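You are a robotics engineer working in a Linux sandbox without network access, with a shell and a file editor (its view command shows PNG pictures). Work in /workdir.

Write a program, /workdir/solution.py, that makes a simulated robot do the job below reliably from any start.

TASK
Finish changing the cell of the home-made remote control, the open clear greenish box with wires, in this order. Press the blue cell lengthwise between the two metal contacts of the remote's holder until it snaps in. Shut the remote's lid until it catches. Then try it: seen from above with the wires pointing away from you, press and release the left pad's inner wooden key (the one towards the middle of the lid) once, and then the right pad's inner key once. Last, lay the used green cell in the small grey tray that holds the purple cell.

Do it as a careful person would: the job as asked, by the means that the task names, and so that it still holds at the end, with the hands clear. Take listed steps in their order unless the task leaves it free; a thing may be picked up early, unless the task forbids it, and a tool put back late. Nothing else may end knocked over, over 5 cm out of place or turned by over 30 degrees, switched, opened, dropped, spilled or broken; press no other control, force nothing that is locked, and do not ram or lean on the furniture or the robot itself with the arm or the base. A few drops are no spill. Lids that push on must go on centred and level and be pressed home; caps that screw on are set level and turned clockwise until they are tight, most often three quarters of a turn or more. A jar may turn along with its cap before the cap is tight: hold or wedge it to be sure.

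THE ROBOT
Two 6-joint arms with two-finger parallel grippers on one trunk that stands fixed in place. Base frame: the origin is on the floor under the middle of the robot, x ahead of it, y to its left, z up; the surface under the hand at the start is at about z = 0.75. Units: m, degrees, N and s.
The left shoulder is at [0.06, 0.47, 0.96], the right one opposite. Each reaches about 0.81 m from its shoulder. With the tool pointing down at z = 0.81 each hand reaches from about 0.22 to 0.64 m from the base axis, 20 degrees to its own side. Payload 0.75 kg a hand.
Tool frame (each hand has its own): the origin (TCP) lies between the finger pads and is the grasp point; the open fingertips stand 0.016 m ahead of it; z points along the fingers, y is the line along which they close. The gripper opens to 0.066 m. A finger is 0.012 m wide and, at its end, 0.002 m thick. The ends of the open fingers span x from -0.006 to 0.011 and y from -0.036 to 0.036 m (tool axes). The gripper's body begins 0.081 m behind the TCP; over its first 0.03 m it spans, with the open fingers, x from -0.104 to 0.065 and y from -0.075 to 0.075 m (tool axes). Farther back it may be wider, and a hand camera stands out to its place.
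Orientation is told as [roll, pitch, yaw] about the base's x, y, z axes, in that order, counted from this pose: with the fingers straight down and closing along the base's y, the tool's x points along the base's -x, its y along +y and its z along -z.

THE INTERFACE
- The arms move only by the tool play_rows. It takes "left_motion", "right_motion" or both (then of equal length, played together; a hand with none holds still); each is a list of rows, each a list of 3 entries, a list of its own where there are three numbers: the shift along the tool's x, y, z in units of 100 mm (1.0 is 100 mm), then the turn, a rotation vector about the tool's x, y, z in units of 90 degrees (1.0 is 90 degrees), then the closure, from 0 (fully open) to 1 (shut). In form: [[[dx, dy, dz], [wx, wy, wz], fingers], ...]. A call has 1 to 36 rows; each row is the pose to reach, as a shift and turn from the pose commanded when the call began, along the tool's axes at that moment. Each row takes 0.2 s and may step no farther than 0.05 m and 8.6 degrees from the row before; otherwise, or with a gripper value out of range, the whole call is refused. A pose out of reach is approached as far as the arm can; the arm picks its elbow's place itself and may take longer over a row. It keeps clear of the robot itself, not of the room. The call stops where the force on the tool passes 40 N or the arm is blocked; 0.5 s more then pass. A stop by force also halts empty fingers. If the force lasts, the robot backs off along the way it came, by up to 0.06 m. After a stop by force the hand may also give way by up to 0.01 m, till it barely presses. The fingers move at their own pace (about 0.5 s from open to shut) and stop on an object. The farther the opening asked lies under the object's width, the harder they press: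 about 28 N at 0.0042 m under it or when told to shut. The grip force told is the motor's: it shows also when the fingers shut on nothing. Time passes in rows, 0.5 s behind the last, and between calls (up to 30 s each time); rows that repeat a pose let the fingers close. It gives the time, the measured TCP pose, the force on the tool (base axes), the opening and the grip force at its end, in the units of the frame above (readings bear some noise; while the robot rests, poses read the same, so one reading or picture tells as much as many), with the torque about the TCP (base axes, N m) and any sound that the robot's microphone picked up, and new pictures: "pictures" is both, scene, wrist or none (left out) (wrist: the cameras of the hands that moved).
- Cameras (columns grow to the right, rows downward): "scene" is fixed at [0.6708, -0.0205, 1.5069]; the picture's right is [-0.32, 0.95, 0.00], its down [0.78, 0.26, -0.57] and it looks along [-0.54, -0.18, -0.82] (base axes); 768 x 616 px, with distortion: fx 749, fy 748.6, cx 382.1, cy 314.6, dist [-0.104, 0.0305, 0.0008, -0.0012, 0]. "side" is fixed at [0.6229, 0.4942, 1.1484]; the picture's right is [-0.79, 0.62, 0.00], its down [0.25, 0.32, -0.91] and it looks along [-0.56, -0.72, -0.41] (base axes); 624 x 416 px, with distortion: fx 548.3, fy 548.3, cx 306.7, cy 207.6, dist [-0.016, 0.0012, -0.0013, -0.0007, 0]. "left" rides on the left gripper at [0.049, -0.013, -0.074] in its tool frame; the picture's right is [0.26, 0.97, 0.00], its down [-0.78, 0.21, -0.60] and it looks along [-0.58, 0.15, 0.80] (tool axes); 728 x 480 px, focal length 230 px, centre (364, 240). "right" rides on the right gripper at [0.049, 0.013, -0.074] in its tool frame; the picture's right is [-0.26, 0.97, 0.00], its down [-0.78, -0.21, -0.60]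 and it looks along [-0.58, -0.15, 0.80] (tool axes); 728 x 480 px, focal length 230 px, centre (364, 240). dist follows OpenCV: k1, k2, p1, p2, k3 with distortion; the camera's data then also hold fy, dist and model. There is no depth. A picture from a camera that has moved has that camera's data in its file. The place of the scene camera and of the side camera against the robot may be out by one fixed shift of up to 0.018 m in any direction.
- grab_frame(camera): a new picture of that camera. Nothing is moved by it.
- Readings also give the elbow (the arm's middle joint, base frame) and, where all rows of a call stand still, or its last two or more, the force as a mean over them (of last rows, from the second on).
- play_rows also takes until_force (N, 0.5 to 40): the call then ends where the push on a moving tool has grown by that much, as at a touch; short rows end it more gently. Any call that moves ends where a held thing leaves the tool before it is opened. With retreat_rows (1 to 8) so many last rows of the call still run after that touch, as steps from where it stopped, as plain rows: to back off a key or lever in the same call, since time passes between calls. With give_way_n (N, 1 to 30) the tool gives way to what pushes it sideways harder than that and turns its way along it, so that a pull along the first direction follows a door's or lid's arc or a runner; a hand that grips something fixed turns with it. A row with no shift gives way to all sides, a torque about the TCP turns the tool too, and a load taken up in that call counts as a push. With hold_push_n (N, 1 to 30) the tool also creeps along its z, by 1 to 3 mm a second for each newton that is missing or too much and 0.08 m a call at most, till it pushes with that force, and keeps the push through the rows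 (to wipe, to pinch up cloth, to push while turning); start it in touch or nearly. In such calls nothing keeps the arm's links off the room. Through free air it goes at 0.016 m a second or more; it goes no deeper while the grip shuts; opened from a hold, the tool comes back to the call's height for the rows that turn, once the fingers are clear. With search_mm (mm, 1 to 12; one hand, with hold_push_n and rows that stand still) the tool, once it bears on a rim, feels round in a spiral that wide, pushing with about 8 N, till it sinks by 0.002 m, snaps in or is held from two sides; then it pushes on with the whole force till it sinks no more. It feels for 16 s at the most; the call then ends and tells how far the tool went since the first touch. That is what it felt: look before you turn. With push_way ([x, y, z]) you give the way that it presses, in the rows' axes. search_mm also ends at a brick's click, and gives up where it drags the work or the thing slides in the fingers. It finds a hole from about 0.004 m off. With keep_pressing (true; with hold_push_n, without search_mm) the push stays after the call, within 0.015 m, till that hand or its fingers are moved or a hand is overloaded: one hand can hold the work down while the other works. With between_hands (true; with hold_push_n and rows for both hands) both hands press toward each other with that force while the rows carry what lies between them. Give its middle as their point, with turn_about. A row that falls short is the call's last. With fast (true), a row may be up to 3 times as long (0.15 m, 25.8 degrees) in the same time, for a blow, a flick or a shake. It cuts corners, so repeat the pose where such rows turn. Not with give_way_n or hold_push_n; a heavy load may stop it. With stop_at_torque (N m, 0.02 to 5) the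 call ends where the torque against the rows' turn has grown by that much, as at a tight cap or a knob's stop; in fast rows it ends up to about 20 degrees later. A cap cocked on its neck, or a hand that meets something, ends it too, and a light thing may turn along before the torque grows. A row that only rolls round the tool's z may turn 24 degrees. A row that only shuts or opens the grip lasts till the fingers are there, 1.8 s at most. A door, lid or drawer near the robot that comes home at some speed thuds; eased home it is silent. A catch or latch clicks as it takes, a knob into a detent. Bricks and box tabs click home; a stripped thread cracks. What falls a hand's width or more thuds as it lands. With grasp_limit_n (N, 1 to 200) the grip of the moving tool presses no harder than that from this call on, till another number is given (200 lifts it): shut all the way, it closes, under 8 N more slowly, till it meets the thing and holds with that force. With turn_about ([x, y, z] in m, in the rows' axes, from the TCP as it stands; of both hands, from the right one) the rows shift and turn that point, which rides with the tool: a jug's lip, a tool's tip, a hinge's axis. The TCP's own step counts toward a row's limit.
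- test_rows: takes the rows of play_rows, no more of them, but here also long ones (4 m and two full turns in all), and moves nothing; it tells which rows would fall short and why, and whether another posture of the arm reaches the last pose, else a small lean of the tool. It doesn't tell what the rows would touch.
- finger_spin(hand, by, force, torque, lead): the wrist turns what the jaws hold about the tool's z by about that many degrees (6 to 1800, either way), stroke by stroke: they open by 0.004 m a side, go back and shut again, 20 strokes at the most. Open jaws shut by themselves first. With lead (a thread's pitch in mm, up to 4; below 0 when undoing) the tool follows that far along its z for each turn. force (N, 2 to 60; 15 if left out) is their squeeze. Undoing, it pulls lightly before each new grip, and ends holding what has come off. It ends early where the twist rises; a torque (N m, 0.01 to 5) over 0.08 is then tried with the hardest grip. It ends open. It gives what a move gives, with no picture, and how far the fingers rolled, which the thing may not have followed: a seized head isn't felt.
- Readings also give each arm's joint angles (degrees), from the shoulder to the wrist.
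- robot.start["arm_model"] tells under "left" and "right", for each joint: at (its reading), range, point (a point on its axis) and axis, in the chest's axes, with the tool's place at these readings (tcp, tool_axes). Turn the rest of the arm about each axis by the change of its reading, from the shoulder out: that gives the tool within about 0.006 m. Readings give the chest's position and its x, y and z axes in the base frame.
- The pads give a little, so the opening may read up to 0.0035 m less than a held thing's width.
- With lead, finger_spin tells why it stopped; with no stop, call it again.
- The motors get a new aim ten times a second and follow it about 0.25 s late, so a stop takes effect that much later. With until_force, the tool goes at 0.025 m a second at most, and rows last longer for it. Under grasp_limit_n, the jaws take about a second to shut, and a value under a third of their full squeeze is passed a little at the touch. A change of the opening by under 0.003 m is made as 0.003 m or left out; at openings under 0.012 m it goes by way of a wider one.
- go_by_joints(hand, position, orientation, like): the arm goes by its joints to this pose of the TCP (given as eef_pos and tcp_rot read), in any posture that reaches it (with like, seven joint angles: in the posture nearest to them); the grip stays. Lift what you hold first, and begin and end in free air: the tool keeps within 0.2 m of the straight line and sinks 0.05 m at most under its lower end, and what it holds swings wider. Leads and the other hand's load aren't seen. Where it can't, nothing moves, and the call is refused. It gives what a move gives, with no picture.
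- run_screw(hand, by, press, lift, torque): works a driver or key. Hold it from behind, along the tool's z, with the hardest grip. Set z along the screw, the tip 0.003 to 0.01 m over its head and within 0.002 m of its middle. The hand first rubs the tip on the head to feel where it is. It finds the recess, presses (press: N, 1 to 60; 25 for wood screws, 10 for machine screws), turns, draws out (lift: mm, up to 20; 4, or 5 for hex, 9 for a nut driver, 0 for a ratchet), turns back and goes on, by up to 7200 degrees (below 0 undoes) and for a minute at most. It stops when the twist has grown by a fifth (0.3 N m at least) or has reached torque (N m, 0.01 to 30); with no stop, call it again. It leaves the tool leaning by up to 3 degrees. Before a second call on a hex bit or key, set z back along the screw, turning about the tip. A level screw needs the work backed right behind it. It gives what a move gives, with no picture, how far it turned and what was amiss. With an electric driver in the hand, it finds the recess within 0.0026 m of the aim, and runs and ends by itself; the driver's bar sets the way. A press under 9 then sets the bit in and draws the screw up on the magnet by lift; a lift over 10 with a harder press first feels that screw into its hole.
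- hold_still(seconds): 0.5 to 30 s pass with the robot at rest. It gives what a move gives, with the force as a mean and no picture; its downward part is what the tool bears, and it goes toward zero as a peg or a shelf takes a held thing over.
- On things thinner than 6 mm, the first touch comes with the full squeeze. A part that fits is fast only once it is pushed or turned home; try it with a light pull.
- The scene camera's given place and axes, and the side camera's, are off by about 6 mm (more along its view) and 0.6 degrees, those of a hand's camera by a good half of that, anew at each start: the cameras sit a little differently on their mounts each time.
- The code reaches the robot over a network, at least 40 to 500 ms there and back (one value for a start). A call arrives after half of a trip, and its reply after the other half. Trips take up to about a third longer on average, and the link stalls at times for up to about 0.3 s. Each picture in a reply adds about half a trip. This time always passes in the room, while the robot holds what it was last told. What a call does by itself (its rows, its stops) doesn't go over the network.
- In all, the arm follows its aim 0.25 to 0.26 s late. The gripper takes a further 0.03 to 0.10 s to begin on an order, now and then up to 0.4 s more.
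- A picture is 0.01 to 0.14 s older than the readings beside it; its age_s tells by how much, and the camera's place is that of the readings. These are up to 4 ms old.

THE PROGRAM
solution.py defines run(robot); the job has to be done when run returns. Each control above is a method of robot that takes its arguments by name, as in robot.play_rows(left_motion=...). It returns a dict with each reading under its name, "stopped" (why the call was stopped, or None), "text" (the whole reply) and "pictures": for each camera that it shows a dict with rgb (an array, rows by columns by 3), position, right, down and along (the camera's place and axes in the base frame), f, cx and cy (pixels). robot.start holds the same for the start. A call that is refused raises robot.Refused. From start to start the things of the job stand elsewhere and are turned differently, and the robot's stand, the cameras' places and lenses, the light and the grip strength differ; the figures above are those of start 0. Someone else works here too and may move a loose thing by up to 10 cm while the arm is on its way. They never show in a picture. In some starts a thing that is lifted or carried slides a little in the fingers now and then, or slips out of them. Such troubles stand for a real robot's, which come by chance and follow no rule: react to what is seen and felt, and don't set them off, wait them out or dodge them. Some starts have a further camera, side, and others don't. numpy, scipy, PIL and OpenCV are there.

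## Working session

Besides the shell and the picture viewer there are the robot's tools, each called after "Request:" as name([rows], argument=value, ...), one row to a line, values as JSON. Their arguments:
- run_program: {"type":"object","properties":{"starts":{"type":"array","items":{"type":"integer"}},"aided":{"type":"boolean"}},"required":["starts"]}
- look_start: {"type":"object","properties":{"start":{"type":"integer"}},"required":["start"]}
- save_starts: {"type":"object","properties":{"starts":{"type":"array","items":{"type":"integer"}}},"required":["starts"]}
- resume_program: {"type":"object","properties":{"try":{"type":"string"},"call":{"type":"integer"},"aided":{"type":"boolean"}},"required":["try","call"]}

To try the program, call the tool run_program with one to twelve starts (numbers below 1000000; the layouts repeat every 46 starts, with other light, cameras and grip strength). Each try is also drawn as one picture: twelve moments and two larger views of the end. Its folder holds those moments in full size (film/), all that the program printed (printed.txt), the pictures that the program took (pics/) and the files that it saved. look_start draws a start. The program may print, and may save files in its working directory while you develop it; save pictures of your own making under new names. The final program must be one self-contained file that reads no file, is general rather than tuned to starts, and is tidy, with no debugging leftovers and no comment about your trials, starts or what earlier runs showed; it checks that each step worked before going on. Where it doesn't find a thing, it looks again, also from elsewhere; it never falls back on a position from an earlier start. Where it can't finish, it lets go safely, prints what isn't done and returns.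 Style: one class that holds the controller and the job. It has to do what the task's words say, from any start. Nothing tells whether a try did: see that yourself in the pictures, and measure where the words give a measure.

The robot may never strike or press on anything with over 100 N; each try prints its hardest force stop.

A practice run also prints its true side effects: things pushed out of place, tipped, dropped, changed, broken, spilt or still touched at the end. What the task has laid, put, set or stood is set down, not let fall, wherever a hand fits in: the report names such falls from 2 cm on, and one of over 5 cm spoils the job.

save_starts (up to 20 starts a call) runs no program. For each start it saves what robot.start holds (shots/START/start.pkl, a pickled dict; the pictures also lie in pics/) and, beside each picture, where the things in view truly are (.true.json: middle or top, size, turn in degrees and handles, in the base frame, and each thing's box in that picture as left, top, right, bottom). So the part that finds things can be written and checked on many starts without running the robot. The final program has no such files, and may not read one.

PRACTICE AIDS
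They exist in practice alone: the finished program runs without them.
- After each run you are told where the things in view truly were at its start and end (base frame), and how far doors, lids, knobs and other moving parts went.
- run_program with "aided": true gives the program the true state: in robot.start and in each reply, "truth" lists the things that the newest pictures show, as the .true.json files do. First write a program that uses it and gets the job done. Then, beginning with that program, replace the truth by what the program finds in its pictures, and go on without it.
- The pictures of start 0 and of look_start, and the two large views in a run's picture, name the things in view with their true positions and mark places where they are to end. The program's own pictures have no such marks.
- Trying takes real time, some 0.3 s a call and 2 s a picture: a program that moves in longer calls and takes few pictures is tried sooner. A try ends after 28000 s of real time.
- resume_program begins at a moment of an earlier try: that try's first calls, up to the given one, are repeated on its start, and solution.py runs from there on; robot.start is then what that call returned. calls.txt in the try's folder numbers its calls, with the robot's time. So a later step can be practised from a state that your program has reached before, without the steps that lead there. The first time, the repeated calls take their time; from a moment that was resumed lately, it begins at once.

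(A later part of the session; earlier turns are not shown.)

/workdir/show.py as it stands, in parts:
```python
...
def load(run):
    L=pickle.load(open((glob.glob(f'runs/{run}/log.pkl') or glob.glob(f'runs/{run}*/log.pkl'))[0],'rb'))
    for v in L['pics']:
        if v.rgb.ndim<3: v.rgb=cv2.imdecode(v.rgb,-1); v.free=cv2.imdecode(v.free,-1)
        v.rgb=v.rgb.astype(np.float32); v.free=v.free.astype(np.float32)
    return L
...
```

```bash
cd /workdir; cat src/40_arm.py; cat dbg.py; grep -n "    def " src/60_job.py
```

```text
# ---------------------------------------------------------------- arms

HANDS = ('left', 'right')
DOWN = np.diag([-1.0, 1.0, -1.0])
WRIST_TO_TOOL = np.array([[0, 0, 1.0], [0, 1, 0], [-1, 0, 0]])
FULL_STRETCH, MOST_STRETCH, PRESS_STRETCH, EASY_STRETCH = 0.983, 0.971, 0.961, 0.948
STRETCH_STEP, MOST_ROLL = 0.0022, 2.95
STIFFNESS = np.array([250.0, 246.0, 700.0, 115.0, 115.0, 115.0])
SHOULDER, INWARD = np.eye(6)[1], np.array([0, -0.5, 1, 0, -0.5, 0])


def tool_pose(position, angles):
    pose = rigid(position)
    pose[:3, :3] = Rotation.from_euler('xyz', angles, degrees=True).as_matrix() @ DOWN
    return pose


def wrist_of(arm, pose):
    return pose[:3, 3] - arm.hand * pose[:3, 2] - arm.shoulder


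def stretch(arm, pose):
    return norm(wrist_of(arm, pose)) / (arm.upper + arm.fore)


def joints_of(arm, pose):
    """Waist, shoulder, elbow and the three wrist angles for a tool pose."""
    x, y, z = wrist_of(arm, pose)
    bend = np.arccos(np.clip((x * x + y * y + z * z - arm.upper ** 2 - arm.fore ** 2) / (2 * arm.upper * arm.fore), -1, 1))
    waist = np.arctan2(y, x)
    pitch = np.arctan2(-z, np.hypot(x, y)) - np.arctan2(arm.fore * np.sin(bend), arm.upper + arm.fore * np.cos(bend))
    w = (rigid(turn=(0, 0, waist)) @ rigid(turn=(0, pitch + bend, 0)))[:3, :3].T @ pose[:3, :3] @ WRIST_TO_TOOL.T
    return np.array([waist, pitch, bend, np.arctan2(w[1, 0], -w[2, 0]), np.arccos(w[0, 0]), np.arctan2(w[0, 1], w[0, 2])])


def pose_of(arm, q):
    pose = rigid(arm.shoulder, (0, 0, q[0])) @ rigid(turn=(0, q[1], 0)) @ rigid((arm.upper, 0, 0), (0, q[2], 0))
    pose = pose @ rigid((arm.fore, 0, 0), (q[3], 0, 0)) @ rigid(turn=(0, q[4], 0)) @ rigid((arm.hand, 0, 0), (q[5], 0, 0))
    pose[:3, :3] = pose[:3, :3] @ WRIST_TO_TOOL
    return pose


def give_of(arm, q, force):
    """How far the joints must be commanded past q for the fingertips to push with this force."""
    tip = carry(pose_of(arm, q), TIP)
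    jacobian = np.array([carry(pose_of(arm, q + 1e-5 * step), TIP) - tip for step in np.eye(6)]) / 1e-5
    return jacobian @ force / STIFFNESS


def leaned(arm, pose, most=MOST_STRETCH, least=0.0, about=TIP):
    """The pose, leaned about a point of the tool till the arm's stretch lies between least and most."""
    about = carry(pose, about)
    for _ in range(14):
        excess = stretch(arm, pose) - np.clip(stretch(arm, pose), least, most)
        if abs(excess) < 1e-6:
            break
        pose = turned(pose, np.clip(3 * excess, -0.08, 0.08) * unit(np.cross(pose[:3, 2], wrist_of(arm, pose))), about)
    return pose


def reachable(arm, pose, most=EASY_STRETCH, about=TIP):
    """The pose, leaned and rolled back as far as the arm needs."""
    pose = leaned(arm, pose, most, about=about)
    roll = joints_of(arm, pose)[5]
    allowed = roll if abs(roll) < MOST_ROLL else np.copysign(MOST_ROLL, joints_of(arm, arm.at)[5])
    return pose @ rigid(turn=(0, 0, allowed - roll))


def tip_at(point, across, along=(0, 0, -1)):
    """The tool pose with its fingertips at point, pointing along, and with its camera on the side across."""
    return frame(point, along, across) @ rigid(-TIP)


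def way_between(arm, start, goal, pace):
    """Poses along the straight way, with the wrist's roll kept inside its range."""
    roll = joints_of(arm, start)[5], joints_of(arm, goal)[5]
    count = int(max(norm(goal[:3, 3] - start[:3, 3]) / pace, abs(roll[1] - roll[0]) / 0.11,
                    norm(rotvec(inv(start) @ goal)) / 0.11)) + 1
    most = max(MOST_STRETCH, stretch(arm, start), stretch(arm, goal)) + 1e-6
    poses = []
    for share in np.arange(1, count + 1) / count:
        between = start + share * (goal - start)
        pose = leaned(arm, frame(between[:3, 3], between[:3, 2], (-1, 0, 0)), most)
        poses.append(pose @ rigid(turn=(0, 0, roll[0] + share * (roll[1] - roll[0]) - joints_of(arm, pose)[5])))
    return poses


def way_through(arm, start, goals, pace):
    poses = [start]
    for goal in goals:
        poses += way_between(arm, poses[-1], goal, pace)
    return poses[1:]


def joint_way(arm, start, end, pace):
    """Poses on the way from one set of joint angles to another."""
    count = int(max(norm(pose_of(arm, end)[:3, 3] - pose_of(arm, start)[:3, 3]) / pace, np.abs(end - start).max() / 0.1)) + 1
    return [pose_of(arm, start + share * (end - start)) for share in np.arange(1, count + 1) / count]


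def fine_way(arm, start, goal, span, pace, slack=0.002):
    """A short way that ends with the shoulder going down and the elbow opening, since the hand lands surely only then.

    For that the tool leans a little, if the stretch is near span already. A rise of the shoulder up to slack is left out.
    """
    onward = min(stretch(arm, start) + STRETCH_STEP, FULL_STRETCH)
    span = onward if abs(span - onward) < 0.012 else span
    start, end = joints_of(arm, start), joints_of(arm, leaned(arm, goal, span, span))
    if end[1] > start[1] - slack:
        return joint_way(arm, start, np.where(SHOULDER, np.maximum(start, end), end), pace)
    above = end - 0.014 * SHOULDER + 0.012 * INWARD
    return joint_way(arm, start, above, pace) + joint_way(arm, above, end, pace / 2)


def lag_of(arm):
    """How far the joints trail their command; what exceeds the elbow's friction is only noise in the command's reach."""
    lag = joints_of(arm, arm.at) - joints_of(arm, arm.aim)
    return lag + (np.clip(lag[2], *arm.lag[:, 2]) - lag[2]) * INWARD


def aims_for(arm, poses):
    """Joint commands that take the tool through the poses, each joint led by the lag that it shows in its direction.

    Also gives how far each joint has gone since it last turned back.
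    """
    q, lag = joints_of(arm, arm.at), lag_of(arm)
    travel, aims = np.zeros(6), []
    for pose in poses:
        step = joints_of(arm, pose) - q
        wanted = np.where(np.abs(step) > 6e-4, np.where(step > 0, *arm.lag), lag)
        if abs(wanted[1] - lag[1]) > 0.015:
            aims.append(q - wanted)
        travel = np.where(travel * step > 0, travel + step, step)
        q, lag = q + step, wanted
        aims.append(q - lag)
    return aims, travel




import pickle,sys,time,traceback,os
np.set_printoptions(precision=1,suppress=True,linewidth=200)
class Dbg(CellChange):
    def __init__(self,robot):
        self.pics=[]; self.calls=[]; self.truth={}; self.f=open('log.txt','w'); self.stack=[]; self.t=0; self.t0=time.time(); self.moving='blue'
        super().__init__(robot); self.note(robot.start)
    @property
    def tag(self): return self.stack[-1] if self.stack else ''
    def say(self,*a): print(*a,file=self.f,flush=True)
    def note(self,reply):
        for t in reply.get('truth') or []:
            n=t['name']
            if n=='lithium cell':
                c=np.array(t['centre']); known={k:norm(c-self.truth[k]['centre']) for k in ('blue','green','purple') if k in self.truth}
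                n=next((k for k,d in known.items() if d<0.003),None)
                if n is None and 'purple' not in self.truth and t['tilt']>5 and c[1]>0.03 and abs(t['yaw']+89)<3 and c[2]<0.765: n='purple'
                if n is None: n='blue' if ('blue' not in self.truth and t['yaw']==-90) else 'green' if 'green' not in self.truth else self.moving
            if 'centre' in t: self.truth[n]=t
    def read(self,reply):
        super().read(reply); self.t=reply['t']
        self.calls.append(dict(tag=self.tag,t=reply['t'],arms={a.name:(a.at,getattr(a,'aim',None),a.opening) for a in self.arms},r={k:v for k,v in reply.items() if k not in('pictures','truth','arm_model')}))
        extra=[k for k in reply if not k.startswith(('left_','right_','chest','arm_model')) and k not in('t','stopped','text','pictures','truth') and 'joints allow' not in k]
        if reply.get('stopped') or extra: self.say('  !!',reply['t'],reply.get('stopped'),{k:reply[k] for k in extra})
        return reply
    def grab(self,camera):
        reply=self.robot.grab_frame(camera=camera); self.note(reply); v=view_of(reply['pictures'][camera])
        if reply.get('heard'): self.say('  !! heard at grab',reply['heard'])
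        v.cam=camera; v.tag=self.tag; v.truth=dict(self.truth); v.n=len(self.pics); v.found={}; v.lid=self.lid; v.loaded=self.loaded; v.known={k:p for k,p in self.places.items() if k not in self.missing}; v.t=self.t
        for a in self.arms:
            if a.name==camera: v.mount=a.mount; v.opening=a.opening; v.held=a.held and dict(vars(a.held))
        self.pics.append(v)
        if len(self.pics)>3: self.pack(len(self.pics)-4)
        return v
    def pack(self,n):
        v=self.pics[n]
        if v.rgb.ndim==3: self.pics[n]=SimpleNamespace(**{**vars(v),'rgb':cv2.imencode('.png',v.rgb.astype(np.uint8))[1],'free':cv2.imencode('.png',v.free.astype(np.uint8))[1]})
    def follow(self,arm,goals,*a,**k):
        super().follow(arm,goals,*a,**k); g=goals[-1]; e=(arm.at[:3,3]-g[:3,3])*1e3
        if norm(e)>3 or VERBOSE or self.tag in('insert',): self.say('     move',arm.name,self.t,len(goals),'err',e,'str %.3f'%stretch(arm,g),'lean %.0f'%np.degrees(np.arccos(-g[2,2])))
    def true_of(self,name):
        t=self.truth.get({'remote':'remote control','tray':'cell tray'}.get(name,name))
        if t is None: return None
        return rigid(t['centre'] if name in HUES else [*t['centre'][:2],t['foot_top_z'][0]],[0,0,np.radians(t['yaw'])])
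    def find(self,view,name):
        known=None if name in self.missing else self.places[name]; t0=time.time(); del SCORES[:]; ok=super().find(view,name); o=f'   {view.n} {view.cam} {name} {SCORES[:1]+SCORES[1:][-1:]} {time.time()-t0:.1f}s'
        if not ok: self.say(o,'NOT FOUND'); return ok
        P=view.found[name]=self.places[name]; T=self.true_of(name)
        if known is not None: o+=f' d{(P[:3,3]-known[:3,3])*1e3}'
        else: o+=f' at{P[:3,3]*1e3}'
        if T is not None and (known is None or norm(P[:3,3]-T[:3,3])>.025): o+=f' vs true{(P[:3,3]-T[:3,3])*1e3}'
        if hasattr(view,'tool'):
            o+=f' tip{carry(inv(P)@view.tool,TIP)*1e3}'
            h=next(a.held for a in self.arms if a.name==view.cam)
            if h and name not in HUES:
                C=inv(P)@view.tool@h.cell; o+=f' cell{C[:3,3]*1e3} {C[1:3,0]*57.3}'
                if T is not None and h.colour in self.truth: o+=f" true{carry(inv(T),self.truth[h.colour]['centre'])*1e3}"
        if name=='remote' and T is not None and 'remote control lid' in self.truth: o+=f" lid {self.truth['remote control lid']['now']:.0f} rc {np.round(T[:2,3]*1e3).astype(int)} {self.truth['remote control']['yaw']:.0f}"
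        self.say(o); return ok
    def check_grip(self,arm,view):
        self.moving=arm.held.colour; del SCORES[:]; super().check_grip(arm,view); c=view.inhand=arm.held.cell
        if VERBOSE or len(SCORES)>1 or self.tag=='pick': self.say('     held',view.n,SCORES,arm.opening,(c[:3,3]-TIP)*1e3,'%.1f'%(c[2,0]*57.3),'taken',(arm.held.taken[:3,3]-TIP)*1e3,'%.1f'%(arm.held.taken[2,0]*57.3))
    def cell_in(self,arm,colour,name):
        C=super().cell_in(arm,colour,name); T=self.true_of(name)
        self.say('   cell_in',C[:3,3]*1e3,C[:3,0]*57.3,*(('true',carry(inv(T),self.truth[colour]['centre'])*1e3,self.truth[colour]['tilt']) if T is not None and colour in self.truth else ())); return C
    def measure_cell(self,arm):
        C=super().measure_cell(arm); self.say('   measured',SCORES[-1],C[:3,3]*1e3,C[:3,0]*57.3); return C
    def push(self,arm,contact,force):
        h=super().push(arm,contact,force); self.say('   push',force,repr(h),'lean %.0f'%np.degrees(np.arccos(-contact[2,2]))); return h
    def pick(self,colour,costs):
        i,k=np.unravel_index(costs.argmin(),costs.shape); g=GRIPS[k]; self.moving=colour
        c,r=easiest_roll(self.arms[i],self.places[colour],g,PICK_GAP,self.obstacles())
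        self.say('   plan',HANDS[i],'total %.1f here %.1f'%(costs.min(),c),'side',np.sign(g[0,0]),'off %.0f pitch %.0f roll %.0f'%(carry(g,TIP)[0]*1e3,g[0,2]*57.3,r*57.3))
        return super().pick(colour,costs)
    def attempt(self,step):
        def logged():
            try: return step()
            except Exception as e:
                self.say('SETBACK',self.t,repr(e))
                if not isinstance(e,RuntimeError): self.say(traceback.format_exc())
                raise
        return super().attempt(logged)
    def save(self):
        for n in range(len(self.pics)): self.pack(n)
        pickle.dump(dict(pics=self.pics,calls=self.calls,arms=self.arms),open('log.pkl','wb'))
VERBOSE=False
SCORES=[]
def _spy(f):
    def g(*a,**k):
        r=f(*a,**k); SCORES.append(round(float(r[1]),2)); return r
    return g
align,search,fit_cell=_spy(align),_spy(search),_spy(fit_cell)
def _wrap(name):
    inner=getattr(Dbg,name)
    def method(self,*a,**k):
        self.stack.append(name); self.say(' '*(len(self.stack)-1)+name,*[x if isinstance(x,(str,int,float)) else x.name for x in a if isinstance(x,(str,int,float,SimpleNamespace))],'t=%.0f/%.0f'%(self.t,time.time()-self.t0))
        try: return inner(self,*a,**k)
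        finally: self.stack.pop()
    setattr(Dbg,name,method)
for _n in 'pull_lead uncover_cell calibrate survey inspect find_plus_end pick lower insert let_go leave_in_remote set_down press_cell raise_lid swing_lid press try_key recover'.split(): _wrap(_n)
_gl=groove_lead
def groove_lead(view,cell):
    r=_gl(view,cell); J.say('     groove',view.n,'axis',cell[:2,0],'%.2f'%r); return r
def run(robot):
    global J
    J=Dbg(robot)
    try: main(J) if 'main' in globals() else J.run()
    finally: J.say('END',J.t,round(time.time()-J.t0),len(J.pics)); J.save()
11:    def __init__(self, robot):
33:    def read(self, reply):
40:    def take_over(self, arm):
47:    def play(self, arm, aims, gap=None):
68:    def move(self, arm, *goals, pace=0.03, gap=None):
71:    def follow(self, arm, poses, gap=None, second_try=False):
87:    def set_gap(self, arm, gap):
90:    def rise(self, arm, height):
97:    def park(self, arm):
103:    def travel(self, arm, goal, gap=None):
118:    def lid_middle(self):
121:    def obstacles(self):
126:    def approach(self, arm, name, goal, lifts, tolerance, gap=None):
153:    def push(self, arm, contact, force):
168:    def grab(self, camera):
171:    def look(self, arm):
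182:    def calibrate(self, arm):
196:    def find(self, view, name):
205:    def find_cell(self, view, colour, known):
218:    def find_model(self, view, name, known):
219:        def rated(place, score):
239:    def track(self, arm, name):
245:    def survey(self, name):
257:    def handiest(self, name, points, across=(1, 0, 0)):
259:        def poses(side):
262:        def twist(side):
270:    def hover(self, arm, name, across):
276:    def inspect(self, name):
292:    def find_plus_end(self, arm):
303:    def check_grip(self, arm, view):
321:    def give_up_cell(self, arm):
325:    def awkwardness(self, places, gap, grips=GRIPS):
331:    def pick_gap(self, colour):
336:    def pick(self, colour, costs):
348:        def goal(lift):
368:    def draw_from_under_lid(self, arm):
378:    def comes_free(self, arm):
389:    def leave_in_remote(self, arm):
403:    def let_go(self, arm, gap):
409:    def lower(self, arm, name, shift=np.eye(4)):
416:        def goal(lift):
425:    def insert(self, arm):
450:    def feel_for_contact(self, arm, grip, way):
459:    def shift_cell(self, arm, grip, slide, height, turn):
470:    def free_spot(self, view, level, arms):
479:    def set_down(self, arm, place):
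491:    def fetch(self, colour, name):
507:    def cell_in(self, arm, colour, name):
517:    def clear_leads(self, name):
526:    def pull_lead(self, name, crossings):
537:        def goal(lift, out=0.0):
548:    def uncover_cell(self):
557:            def goal(lift, ahead=0.0):
567:    def load_cell(self):
585:    def measure_cell(self, arm):
599:    def press_cell(self, cell, force):
610:        def goal(lift):
617:    def shut_lid(self):
636:    def raise_lid(self, arm, side):
642:        def straddle(angle, lift=0.0):
656:    def swing_lid(self, arm, side):
658:        def behind(angle, lift=0.0):
673:    def press(self, arm, side, point, force):
675:        def goal(lift):
685:    def try_key(self, pad):
694:    def store_cell(self):
705:    def prepare(self):
711:    def recover(self):
719:    def attempt(self, step):
731:    def run(self):
```

```bash
cd /workdir; sed -n 596,747p src/60_job.py; grep -v "^ *[0-9]* \(left\|right\|scene\|side\)" runs/028_start8/log.txt | grep -n "ONE\|!!" | tail -75 | cut -c1-220
```

```text
        cell[:3, 3] += sight * (SEAT[2] + 0.004 - cell[2, 3]) / sight[2]
        return fit_cell(views, 'blue', cell, (0.003, 0.003, 0.006, 0.2, 0.05))[0]

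    def press_cell(self, cell, force):
        """Presses the cell down with the fingers a little apart, towards its raised end; gives the arm."""
        raised = np.clip(cell[2, 0] * np.sign(cell[0, 0]) * 0.2, -0.014, 0.014)
        seat = rigid(SEAT + (raised, 0, 0))
        grips = [rigid((0, 0, GRIP_DEPTH + 0.006)) @ grip for grip in GRIPS if abs(carry(grip, TIP)[0]) < 0.005]
        costs = self.awkwardness([self.places['remote'] @ seat], PRESS_GAP, grips)
        costs += [[0.5 * arm.parked + 0.1 * norm(rotvec(inv(arm.at) @ self.places['remote'] @ grip)) for grip in grips] for arm in self.arms]
        index, choice = np.unravel_index(costs.argmin(), costs.shape)
        arm, grip = self.arms[index], grips[choice]
        roll = easiest_roll(arm, self.places['remote'] @ seat, grip, PRESS_GAP, self.obstacles())[1]

        def goal(lift):
            return leaned(arm, self.places['remote'] @ rigid((0, 0, lift)) @ holding(seat, grip, roll), PRESS_STRETCH)

        self.approach(arm, 'remote', goal, (0.035, 0.022, 0.013), mm(4, 1.5, 4), PRESS_GAP)
        self.push(arm, goal(0), force)
        return arm

    def shut_lid(self):
        if self.lid == LID_OPEN:
            self.clear_leads('remote')
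        else:
            self.inspect('remote')
        arm, side = self.handiest('remote', [lid_point(LID_OPEN, 0.06, 0.01), CATCH])
        if self.lid == LID_OPEN:
            self.raise_lid(arm, side)
        if self.lid > 0.1:
            self.swing_lid(arm, side)
        for force in (10, 16, 22):
            heard = self.press(arm, side, CATCH, force)
            self.lid = 0.0
            if 'click' in heard:
                self.rise(arm, 0.06)
                self.track(arm, 'remote')
                return
        raise RuntimeError('the lid did not catch')

    def raise_lid(self, arm, side):
        """Stands the lid up between both fingers, since a push from behind would only slide the light remote along."""
        end = self.places['remote'] @ lid_pose(np.radians(80)) @ tip_at(HINGE + mm(2, 36, 3), side, (0, -1, 0))
        hand = inv(self.places['remote']) @ leaned(arm, end, PRESS_STRETCH)
        forward = hand[:3, 1] * np.sign(hand[1, 1])

        def straddle(angle, lift=0.0):
            inner, outer = lid_point(angle, 0.036, 0.002), lid_point(angle, LID_DEPTH, LID_THICKNESS)
            gap = (inner - outer) @ forward
            point = inner - gap / 2 * forward - lift * hand[:3, 2] + 0.008 * hand[0, 2] * np.array([1, 0, 0])
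            return leaned(arm, self.places['remote'] @ tip_at(point, hand[:3, 0], hand[:3, 2])), max(gap, LID_THICKNESS) + 0.002

        self.approach(arm, 'remote', lambda lift: straddle(LID_OPEN, lift)[0], (0.065, 0.035, 0), mm(4, 5, 5), 0.052)
        for angle in np.linspace(LID_OPEN, np.arctan2(-hand[2, 2], -hand[1, 2]), 6):
            pose, gap = straddle(angle)
            self.move(arm, pose, pace=0.004, gap=gap)
        self.lid = np.radians(95)
        self.set_gap(arm, 0.035)
        self.rise(arm, HOVER)

    def swing_lid(self, arm, side):
        """Pushes the lid along its arc with the shut fingers."""
        def behind(angle, lift=0.0):
            point = lid_point(np.radians(angle), 0.06, 0.01) + (0, 0, lift)
            return leaned(arm, self.places['remote'] @ tip_at(point, side), PRESS_STRETCH)

        start = self.track(arm, 'remote')
        self.move(arm, behind(135, 0.055), gap=0)
        self.move(arm, behind(135), pace=0.012)
        for first, last in ((125, 75), (68, 45), (38, 14)):
            self.move(arm, *(behind(angle) for angle in np.linspace(first, last, 5)), pace=0.006)
            self.lid = np.radians(last)
            if norm(self.track(arm, 'remote')[:3, 3] - start[:3, 3]) > 0.02:
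                self.lid = LID_OPEN
                raise RuntimeError('the remote slid along instead of shutting')
        self.lid = np.radians(5)

    def press(self, arm, side, point, force):
        """Presses a point of the lid with the shut fingers and releases it; gives what was heard."""
        def goal(lift):
            place = self.places['remote']
            pose = leaned(arm, place @ tip_at(point + (0, 0, lift), side), PRESS_STRETCH)
            corners = fingertips(pose, 0)
            weights = np.exp(-(corners - corners[0]) @ place[:3, 2] / 0.001)
            return rigid(carry(pose, TIP) - weights @ corners / weights.sum()) @ pose

        self.approach(arm, 'remote', goal, (0.04, 0.022, 0.011), mm(2.5, 2.5, 5), 0)
        return self.push(arm, goal(0), force)

    def try_key(self, pad):
        if 'remote' in self.missing:
            self.inspect('remote')
        arm, side = self.handiest('remote', list(INNER_KEYS.values()))
        for force in (8, 12, 16):
            if 'click' in self.press(arm, side, INNER_KEYS[pad], force):
                return
        raise RuntimeError('the key did not click')

    def store_cell(self):
        self.clear_leads('tray')
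        self.inspect('green')
        arm = self.fetch('green', 'tray')
        self.lower(arm, 'tray')
        self.let_go(arm, LOOSE_GAP)
        self.set_gap(arm, OPEN_GAP)
        self.track(arm, 'tray')
        if any(np.abs(self.cell_in(arm, 'green', 'tray')[:3, 3]) > mm(18, 30, 19)):
            raise RuntimeError('the green cell does not lie in the tray')

    def prepare(self):
        for arm in self.arms:
            self.take_over(arm)
            self.calibrate(arm)
            self.park(arm)

    def recover(self):
        """Lays down what is still held and lifts the hands."""
        for arm in self.arms:
            if arm.held and arm.opening > 0.009:
                self.set_down(arm, self.rests[arm.held.colour])
            arm.held = None
            self.rise(arm, HOVER)

    def attempt(self, step):
        """Tries a step several times; gives the last setback if it never worked."""
        for again in range(TRIES):
            try:
                if again:
                    self.recover()
                return step()
            except (RuntimeError, ValueError, LookupError, cv2.error, self.robot.Refused) as error:
                setback = str(error)
                print(f'Setback: {setback}.')
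        return setback

    def run(self):
        steps = [('get the arms ready', self.prepare),
                 ('press the blue cell into the holder', self.load_cell),
                 ('shut the lid', self.shut_lid),
                 ("press the left pad's inner key", lambda: self.try_key('left')),
                 ("press the right pad's inner key", lambda: self.try_key('right')),
                 ('lay the green cell in the tray', self.store_cell)]
        while steps and self.attempt(steps[0][1]) is None:
            steps.pop(0)
        self.attempt(self.recover)
        for arm in self.arms:
            self.attempt(lambda: self.park(arm))
        print('Not done: ' + '; '.join(name for name, _ in steps) + '.' if steps else 'The job is done.')


def run(robot):
    CellChange(robot).run()
190:  !! 506.1 None {'stops so far': '2, the hardest at 40 N'}
192:  !! 508.9 None {'heard': 'click, click, click, click', 'stops so far': '2, the hardest at 40 N'}
193:ONE (20, (1, 1)) 4 h 17.1 str 0.906
194:  !! 510.5 None {'stops so far': '2, the hardest at 40 N'}
195:  !! 512.3 None {'stops so far': '2, the hardest at 40 N'}
196:  !! 514.4 None {'stops so far': '2, the hardest at 40 N'}
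197:  !! 517.3 None {'heard': 'click, click, click, click', 'stops so far': '2, the hardest at 40 N'}
198:ONE (20, (1, 1)) 4 h 19.9 str 0.928
199:  !! 518.6 None {'stops so far': '2, the hardest at 40 N'}
200:  !! 520.0 None {'stops so far': '2, the hardest at 40 N'}
201:  !! 522.7 None {'stops so far': '2, the hardest at 40 N'}
202:  !! 525.7 None {'heard': 'click, click', 'stops so far': '2, the hardest at 40 N'}
203:ONE (11, (1, 1)) 2 h 13.0 str 0.915
204:  !! 527.2 None {'stops so far': '2, the hardest at 40 N'}
205:  !! 529.0 None {'stops so far': '2, the hardest at 40 N'}
206:  !! 531.3 None {'stops so far': '2, the hardest at 40 N'}
208:  !! 533.2 None {'stops so far': '2, the hardest at 40 N'}
209:  !! 536.0 None {'heard': 'click, click', 'stops so far': '2, the hardest at 40 N'}
210:ONE (11, (1, 1)) 2 h 9.7 str 0.934
211:  !! 537.3 None {'stops so far': '2, the hardest at 40 N'}
213:  !! 539.0 None {'stops so far': '2, the hardest at 40 N'}
215:  !! 541.7 None {'stops so far': '2, the hardest at 40 N'}
216:  !! 543.7 stopped in row 3 (right hand): the force on the tool passed its limit at 40 N (the readings are from after the stop); the commanded pose is now the measured one {'heard': 'click, click', 'stops so far': '3
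217:  !! 544.8 None {'stops so far': '3, the hardest at 40 N'}
218:  !! 546.4 None {'stops so far': '3, the hardest at 40 N'}
219:ONE (11, (2, 1)) 2F h 9.5 str 0.923
220:  !! 548.1 None {'stops so far': '3, the hardest at 40 N'}
221:  !! 550.7 None {'stops so far': '3, the hardest at 40 N'}
222:  !! 553.4 None {'heard': 'click, click, click, click', 'stops so far': '3, the hardest at 40 N'}
223:ONE (11, (2, 1)) 4 h 9.9 str 0.936
224:  !! 554.8 None {'stops so far': '3, the hardest at 40 N'}
225:  !! 556.3 None {'stops so far': '3, the hardest at 40 N'}
226:  !! 558.8 None {'stops so far': '3, the hardest at 40 N'}
227:  !! 561.8 None {'heard': 'click, click, click, click', 'stops so far': '3, the hardest at 40 N'}
228:ONE (11, (3, 1)) 4 h 11.3 str 0.924
229:  !! 563.4 None {'stops so far': '3, the hardest at 40 N'}
230:  !! 565.2 None {'stops so far': '3, the hardest at 40 N'}
231:  !! 567.5 None {'stops so far': '3, the hardest at 40 N'}
232:  !! 570.5 None {'heard': 'click, click, click, click', 'stops so far': '3, the hardest at 40 N'}
233:ONE (11, (3, 1)) 4 h 10.1 str 0.940
234:  !! 572.0 None {'stops so far': '3, the hardest at 40 N'}
235:  !! 573.6 None {'stops so far': '3, the hardest at 40 N'}
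236:  !! 576.2 None {'stops so far': '3, the hardest at 40 N'}
237:  !! 578.3 None {'stops so far': '3, the hardest at 40 N'}
239:  !! 580.4 None {'stops so far': '3, the hardest at 40 N'}
240:  !! 583.4 None {'heard': 'click, click', 'stops so far': '3, the hardest at 40 N'}
241:ONE (6, (1, 1)) 2 h 5.8 str 0.927
242:  !! 584.8 None {'stops so far': '3, the hardest at 40 N'}
243:  !! 586.6 None {'stops so far': '3, the hardest at 40 N'}
245:  !! 589.0 None {'stops so far': '3, the hardest at 40 N'}
246:  !! 591.1 None {'stops so far': '3, the hardest at 40 N'}
247:  !! 593.9 None {'heard': 'click, click, click, click', 'stops so far': '3, the hardest at 40 N'}
248:ONE (6, (1, 1)) 4 h 6.4 str 0.942
249:  !! 595.2 None {'stops so far': '3, the hardest at 40 N'}
250:  !! 596.7 None {'stops so far': '3, the hardest at 40 N'}
251:  !! 599.2 None {'stops so far': '3, the hardest at 40 N'}
252:  !! 601.4 None {'stops so far': '3, the hardest at 40 N'}
253:  !! 604.2 None {'heard': 'click, click', 'stops so far': '3, the hardest at 40 N'}
254:ONE (6, (2, 1)) 2 h 5.5 str 0.928
255:  !! 605.7 None {'stops so far': '3, the hardest at 40 N'}
256:  !! 607.4 None {'stops so far': '3, the hardest at 40 N'}
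257:  !! 609.9 None {'stops so far': '3, the hardest at 40 N'}
259:  !! 612.0 None {'stops so far': '3, the hardest at 40 N'}
260:  !! 614.7 None {'heard': 'click, click', 'stops so far': '3, the hardest at 40 N'}
261:ONE (6, (2, 1)) 2 h 4.0 str 0.943
262:  !! 616.3 None {'stops so far': '3, the hardest at 40 N'}
263:  !! 618.7 None {'stops so far': '3, the hardest at 40 N'}
264:  !! 621.0 stopped in row 3 (right hand): the force on the tool passed its limit at 40 N (the readings are from after the stop); the commanded pose is now the measured one {'heard': 'click, click', 'stops so far': '4
265:  !! 622.1 None {'stops so far': '4, the hardest at 40 N'}
266:  !! 623.7 None {'stops so far': '4, the hardest at 40 N'}
267:ONE (20, (1, 1)) 2F h 19.3 str 0.931
268:  !! 625.6 None {'stops so far': '4, the hardest at 40 N'}
269:  !! 627.8 None {'stops so far': '4, the hardest at 40 N'}
270:  !! 630.5 None {'heard': 'click, click, click, click', 'stops so far': '4, the hardest at 40 N'}
271:ONE (20, (1, 1)) 4 h 19.7 str 0.945
```

```bash
cd /workdir; ls runs/028_start8; cat runs/028_start8/printed.txt | tail; ls runs/028_start8/film | head -3; python3 - <<'E'
import json
t=json.load(open('shots/8/pics/000_scene.true.json')) if __import__('os').path.exists('shots/8/pics/000_scene.true.json') else None
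if t is None:
    import glob; print(glob.glob('shots/8/**',recursive=True))
else:
    for x in (t if isinstance(t,list) else t.get('things',t)):
        print(str(x)[:400])
E
```

```text
calls.txt
film
film.png
log.pkl
log.txt
pics
printed.txt
solution.py
Setback: the blue cell lies askew on the holder.
00_0s.png
01_25s.png
02_53s.png
{'name': 'remote control', 'centre': [0.373, -0.103, 0.76], 'size': [0.099, 0.074, 0.019], 'yaw': -18.0, 'tilt': 0, 'foot_top_z': [0.75, 0.769], 'box': [346, 433, 428, 530]}
{'name': 'remote control lid', 'centre': [0.354, -0.161, 0.792], 'handles': [[0.351, -0.179, 0.823]], 'moves': 'turns', 'axis': [0.95, -0.31, 0.0], 'pivot': [0.361, -0.139, 0.764], 'now': 120.2, 'shut_open': [0.0, 125.0], 'box': [302, 420, 360, 527]}
{'name': 'left pad inner key', 'centre': [0.334, -0.163, 0.795], 'moves': 'slides', 'axis': [0.27, 0.82, 0.5], 'now': -0.0, 'shut_open': [0.0, 0.002], 'box': [312, 452, 327, 467]}
{'name': 'right pad inner key', 'centre': [0.373, -0.176, 0.797], 'moves': 'slides', 'axis': [0.27, 0.82, 0.5], 'now': -0.0, 'shut_open': [0.0, 0.002], 'box': [316, 487, 332, 501]}
{'name': 'lithium cell', 'centre': [0.28, -0.049, 0.757], 'size': [0.05, 0.014, 0.014], 'yaw': -52.0, 'tilt': 0, 'foot_top_z': [0.75, 0.764], 'box': [375, 376, 402, 416]}
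{'name': 'cell tray', 'top': [0.34, 0.05, 0.753], 'size': [0.076, 0.066], 'yaw': -90.0}
{'name': 'right pad forward key', 'centre': [0.383, -0.187, 0.809], 'moves': 'slides', 'axis': [0.27, 0.82, 0.5], 'now': -0.0, 'shut_open': [0.0, 0.002], 'box': [311, 492, 326, 511]}
{'name': 'spare motor', 'centre': [0.385, -0.46, 0.758], 'size': [0.02, 0.029, 0.015], 'yaw': -30.0, 'tilt': 0, 'foot_top_z': [0.75, 0.765]}
{'name': 'right pad outer key', 'centre': [0.396, -0.184, 0.796], 'moves': 'slides', 'axis': [0.27, 0.82, 0.5], 'now': -0.0, 'shut_open': [0.0, 0.002], 'box': [320, 508, 336, 524]}
{'name': 'lithium cell', 'centre': [0.364, 0.05, 0.761], 'size': [0.05, 0.014, 0.014], 'yaw': -89.0, 'tilt': 11, 'foot_top_z': [0.753, 0.769], 'box': [481, 397, 523, 426]}
{'name': 'left pad forward key', 'centre': [0.319, -0.166, 0.808], 'moves': 'slides', 'axis': [0.27, 0.82, 0.5], 'now': -0.0, 'shut_open': [0.0, 0.002], 'box': [303, 434, 317, 453]}
{'name': 'cell tray', 'centre': [0.34, 0.05, 0.757], 'size': [0.085, 0.075, 0.014], 'yaw': -90.0, 'tilt': 0, 'foot_top_z': [0.75, 0.764], 'box': [442, 359, 537, 438]}
{'name': 'right pad reverse key', 'centre': [0.386, -0.174, 0.785], 'moves': 'slides', 'axis': [0.27, 0.82, 0.5], 'now': -0.0, 'shut_open': [0.0, 0.002], 'box': [328, 501, 342, 517]}
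{'name': 'solder coil', 'centre': [0.44, -0.49, 0.754], 'size': [0.04, 0.04, 0.01], 'yaw': -90.0, 'tilt': 0, 'foot_top_z': [0.749, 0.759]}
{'name': 'lithium cell', 'centre': [0.3, -0.22, 0.757], 'size': [0.05, 0.014, 0.014], 'yaw': -90.0, 'tilt': 0, 'foot_top_z': [0.75, 0.764], 'box': [236, 459, 283, 491]}
{'name': 'far small motor', 'centre': [0.414, -0.02, 0.758], 'size': [0.02, 0.038, 0.016], 'yaw': 160.0, 'tilt': 0, 'foot_top_z': [0.75, 0.766], 'box': [456, 465, 491, 486]}
```

```bash
cd /workdir; cat res.py x9.py; grep -v "^ *[0-9]* \(left\|right\|scene\|side\)" runs/026_start33/log.txt | cut -c1-200 | tail -70
```

```text
def resumed(robot,run,loaded,lid=LID_OPEN):
    """controller for a resumed try: camera mounts and lags from the earlier run's log"""
    global J
    now=robot.start; s=int(run.split('start')[-1]); L=pickle.load(open(f'/workdir/runs/{run}/log.pkl','rb'))
    fake=SimpleNamespace(start=pickle.load(open(f'/workdir/shots/{s}/start.pkl','rb')))
    J=Dbg(fake); J.robot=robot; J.read(now); J.loaded=loaded; J.lid=lid
    v=[v for v in L['pics'] if v.t<=now['t']+.01][-1]; J.places={**v.known,**v.found}; J.truth=dict(v.truth)
    for a,b in zip(J.arms,L['arms']):
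        a.mount,a.lag=b.mount,b.lag; a.closure=1-a.opening/OPEN_GAP; a.parked=abs(a.at[1,3])>.4
        if v.cam==a.name and v.held: a.held=SimpleNamespace(**v.held); a.closure=1
        J.take_over(a)
    J.hand=next((a for a in J.arms if a.name==v.cam),None)
    return J
def run(robot):
    t=round(robot.start['t'])
    try: scenario(robot,t)
    finally: J.say('END',J.t); J.save()
RUNS={157:'025_start33',196:'025_start28',126:'025_start32'}
def scenario(robot,t):
    run=RUNS[min(RUNS,key=lambda k:abs(k-t))]
    J=resumed(robot,run,True,0.0); J.missing=set(NAMES)-set(J.places); arm=J.hand
    side=J.handiest('remote',list(INNER_KEYS.values()))[1]
    mode=[None]; R={}
    def push(arm,contact,force):
        n,force=mode[0]
        down = fine_way(arm, arm.at, contact, stretch(arm, arm.at), 0.004)
        bottom = joints_of(arm, down[-1])
        up=pose_of(arm,bottom-0.04*SHOULDER)
        aims=aims_for(arm,down)[0]; off=aims_for(arm,down+[up])[0][-1]
        give = give_of(arm, bottom, -force * J.places['remote'][:3, 2])
        first=joints_of(arm,arm.aim); last=aims[-1]+give
        parts=[[first+(last-first)*(k+1)/n for k in range(n)]+[last],[off,off]]
        o=[]
        for part in parts:
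            e=len(J.heard); J.play(arm,[pose_of(arm,q) for q in part])
            o.append(J.heard[e:].count('click'))
            if len(o)==1: tip=1e3*(carry(inv(J.places['remote'])@arm.at,TIP)-carry(inv(J.places['remote'])@contact,TIP))
        R.setdefault(mode[0],[]).append('%d%d(%.0f,%.0f)'%(*o,*tip[:2])); return 'click'
    J.push=push
    for k in range(4):
      for m in ((1,8),(2,8),(3,8),(1,13),(2,13)):
        for pad in ('left','right'):
            mode[0]=m; J.press(arm,side,INNER_KEYS[pad],8)
    for m in R: J.say('RES',m,*R[m])
  !! 157.0 None {'taken': ''}
press left 8 t=159/1
     move left 160.0 2 err [ 2.3  1.8 -6.6] str 0.952 lean 16
     move left 161.0 1 err [ 2.1  2.6 -3.7] str 0.954 lean 12
  !! 166.3 None {'heard': 'click, click'}
RES split 2@24.4 0@45.7
press left 8 t=168/11
     move left 169.3 2 err [ 1.8  2.4 -2.2] str 0.956 lean 13
  !! 177.2 None {'heard': 'click, click'}
RES split 2@24.4 0@47.6
press left 8 t=179/25
  !! 192.3 None {'heard': 'click, click, click, click'}
RES slow 4@24.9 0@44.6
press left 8 t=199/49
  !! 212.8 None {'heard': 'click, click'}
RES slow 2@25.1 0@44.0
press left 8 t=220/82
  !! 229.0 None {'heard': 'click, click'}
RES rows 0@30.0 0@28.2 0@25.6 0@25.6 2@24.5 0@24.3 0@24.3 0@24.3 0@24.3 0@24.4 0@25.1 0@34.1 0@41.1 0@45.1
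press left 8 t=236/98
  !! 244.5 None {'heard': 'click, click'}
  !! 249.9 None {'heard': 'click, click'}
RES rows 0@31.8 0@28.4 0@26.6 2@24.8 0@24.7 0@24.7 0@24.7 0@24.7 0@24.6 0@24.5 2@26.5 0@33.8 0@39.1 0@45.6
press left 8 t=252/120
  !! 261.3 None {'heard': 'click, click'}
RES whole 2@50.7
press left 8 t=261/128
  !! 270.6 None {'heard': 'click, click, click, click'}
RES whole 4@47.0
press left 8 t=271/138
  !! 279.6 None {'heard': 'click, click'}
RES split 2@24.4 0@48.3
press left 8 t=281/148
  !! 289.4 None {'heard': 'click, click, click, click'}
RES split 4@25.0 0@49.7
press left 8 t=291/160
  !! 304.6 None {'heard': 'click, click'}
RES slow 2@24.4 0@44.5
press left 8 t=312/180
  !! 325.1 None {'heard': 'click, click'}
RES slow 2@25.1 0@46.2
press left 8 t=332/212
     move left 334.8 2 err [3.1 1.5 0.7] str 0.954 lean 14
  !! 341.1 None {'heard': 'click, click'}
RES rows 0@33.0 0@28.9 0@25.7 2@24.6 0@24.6 0@24.5 0@24.4 0@24.3 0@24.3 0@24.5 0@25.7 0@30.0 0@35.0 0@41.7 0@45.6
press left 8 t=350/231
  !! 357.9 None {'heard': 'click, click'}
  !! 358.7 None {'heard': 'click, click'}
RES rows 0@32.3 0@31.1 2@25.8 2@25.3 0@24.6 0@24.8 0@24.5 0@24.5 0@24.5 0@24.6 0@28.6 0@30.1 0@35.5 0@42.4 0@48.1
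press left 8 t=367/257
     move left 371.0 3 err [2.5 0.8 2. ] str 0.959 lean 13
  !! 376.1 None {'heard': 'click, click'}
RES whole 2@48.8
press left 8 t=376/264
  !! 385.4 None {'heard': 'click, click'}
RES whole 2@47.1
END 385.4
```

```bash
cd /workdir; tail -45 runs/026_start33/solution.py; grep -n "INNER_KEYS\|CATCH" src/38_models.py
```

```text
    finally: J.say('END',J.t,round(time.time()-J.t0),len(J.pics)); J.save()

def resumed(robot,run,loaded,lid=LID_OPEN):
    """controller for a resumed try: camera mounts and lags from the earlier run's log"""
    global J
    now=robot.start; s=int(run.split('start')[-1]); L=pickle.load(open(f'/workdir/runs/{run}/log.pkl','rb'))
    fake=SimpleNamespace(start=pickle.load(open(f'/workdir/shots/{s}/start.pkl','rb')))
    J=Dbg(fake); J.robot=robot; J.read(now); J.loaded=loaded; J.lid=lid
    v=[v for v in L['pics'] if v.t<=now['t']+.01][-1]; J.places={**v.known,**v.found}; J.truth=dict(v.truth)
    for a,b in zip(J.arms,L['arms']):
        a.mount,a.lag=b.mount,b.lag; a.closure=1-a.opening/OPEN_GAP; a.parked=abs(a.at[1,3])>.4
        if v.cam==a.name and v.held: a.held=SimpleNamespace(**v.held); a.closure=1
        J.take_over(a)
    J.hand=next((a for a in J.arms if a.name==v.cam),None)
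    return J
def run(robot):
    t=round(robot.start['t'])
    try: scenario(robot,t)
    finally: J.say('END',J.t); J.save()
def scenario(robot,t):
    J=resumed(robot,'025_start33',True,0.0); J.missing=set(NAMES)-set(J.places); arm=J.hand
    side=J.handiest('remote',list(INNER_KEYS.values()))[1]
    mode=[None]
    def push(arm,contact,force):
        down = fine_way(arm, arm.at, contact, stretch(arm, arm.at), 0.004)
        bottom = joints_of(arm, down[-1])
        back = joint_way(arm, bottom, joints_of(arm, arm.at) - 0.02 * SHOULDER, 0.008)
        aims, turn = aims_for(arm, down + back)[0], len(aims_for(arm, down)[0])
        give = give_of(arm, bottom, -force * J.places['remote'][:3, 2])
        aims[turn:turn] = [aims[turn - 1] + share * give for share in (0.25, 0.5, 0.75, 1, 1, 1, 0.5)]
        if mode[0]=='split': parts=[aims[:turn+6],aims[turn+6:]+aims[-1:]]
        elif mode[0]=='rows': parts=[[a] for a in aims]
        elif mode[0]=='slow':
            fine=[a+(b-a)*k/5 for a,b in zip(aims,aims[1:]) for k in range(5)]; n=5*(turn+5)
            parts=[fine[:n],fine[n:]+aims[-1:]]
        else: parts=[aims+aims[-1:]]
        o=[]
        for part in parts:
            e=len(J.heard); J.play(arm,[pose_of(arm,q) for q in part])
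            o.append('%d@%.1f'%(J.heard[e:].count('click'),1e3*carry(inv(J.places['remote'])@arm.at,TIP)[2]))
        J.say('RES',mode[0],' '.join(o)); return 'click'
    J.push=push
    for m in ('split','slow','rows','whole','split','slow','rows','whole'):
        for pad in ('left','right'):
            mode[0]=m; J.press(arm,side,INNER_KEYS[pad],8)
19:HINGE, SEAT, CATCH = mm(0, -37.7, 14), mm(0.2, -22.2, 9), mm(2, 26, 20)
20:INNER_KEYS = {'left': mm(-17.7, 5, 24.5), 'right': mm(21.2, 6.5, 24.5)}
70:    return carry(lid_pose(angle), HINGE + (CATCH[0], radius, out))
```

```bash
cd /workdir; for r in 028_start8 028_start32 028_start19; do grep -n -m2 "ONE\|heard': 'click'" runs/$r/log.txt | cut -c1-120; done; head -3 runs/028_start8/calls.txt | cut -c1-200; grep -n -B12 -m1 ONE runs/028_start8/log.txt | cut -c1-150;  grep -n -B12 -m1 ONE runs/028_start32/log.txt | cut -c1-150
```

```text
146:  !! 292.5 None {'heard': 'click'}
153:ONE (11, (1, 1)) 2 h 13.4 str 0.832
74:  !! 129.2 None {'heard': 'click'}
80:ONE (11, (1, 1)) 4 h 11.6 str 0.962
94:  !! 179.9 None {'heard': 'click'}
100:ONE (11, (1, 1)) 2 h 11.0 str 0.882
1 1.0 s go_by_joints
2 4.2 s play_rows
3 5.7 s play_rows
141-   push 10 '' lean 13
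142-press right 16 t=280/272
143-   73 right remote [0.8] 0.1s d[ 0.3 -3.1 -6.3] tip[ 1.5 18.6 71.2] lid 4 rc [368 -79] -24
144-   74 right remote [0.81] 0.1s d[0.8 0.6 0.9] tip[ 0.7 24.  38.6] lid 4 rc [368 -79] -24
145-   75 right remote [0.79] 0.1s d[-0.2  0.3  0.4] tip[ 1.  25.2 30.3] lid 4 rc [368 -79] -24
146-  !! 292.5 None {'heard': 'click'}
147-   push 16 'click' lean 3
148-     move right 294.0 2 err [-1.1 -1.2 -2.6] str 0.855 lean 3
149-   76 right remote [0.82] 0.1s d[ 0.3 -1.8 -2. ] tip[ 1.5 24.9 56.1] lid -0 rc [368 -79] -24
150-   77 right remote [0.83] 0.1s d[ 0.5 -0.1  0.1] tip[-17.7   4.9  59.2] lid -0 rc [368 -79] -24
151-   78 right remote [0.82] 0.1s d[-0.4  1.   0.1] tip[-17.8   5.   37.9] lid -0 rc [368 -79] -24
152-  !! 301.2 None {'heard': 'click, click'}
153:ONE (11, (1, 1)) 2 h 13.4 str 0.832
68-   36 right remote [0.82] 0.1s d[0.7 0.8 0.9] tip[ 1.3  1.1 62.9] lid 45 rc [437 -47] -125
69-   37 right remote [0.79] 0.1s d[ 0.5 -0.4 -0.1] tip[ 3.7 18.5 36.1] lid 16 rc [437 -47] -125
70-press right 10 t=119/132
71-   38 right remote [0.65] 0.1s d[0.3 0.1 3. ] tip[ 2.8 31.7 53.8] lid 16 rc [437 -47] -125
72-   39 right remote [0.67] 0.1s d[-0.2 -0.6 -0.2] tip[-0.2 25.4 42.9] lid 16 rc [437 -47] -125
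73-   40 right remote [0.68] 0.1s d[-0.  -0.1 -0.1] tip[ 1.4 25.7 30.8] lid 15 rc [437 -47] -125
74-  !! 129.2 None {'heard': 'click'}
75-   push 10 'click' lean 8
76-   41 right remote [0.82] 0.1s d[-0.9  1.4 -3.4] tip[-3.9 21.8 59.8] lid -0 rc [437 -47] -125
77-   42 right remote [0.81] 0.1s d[-0.8 -0.4 -0. ] tip[-21.2   5.5  57.8] lid -0 rc [437 -47] -125
78-   43 right remote [0.79] 0.1s d[ 0.  -0.1 -0. ] tip[-19.6   5.3  36.2] lid -0 rc [437 -47] -125
79-  !! 135.7 None {'heard': 'click, click, click, click'}
80:ONE (11, (1, 1)) 4 h 11.6 str 0.962
```

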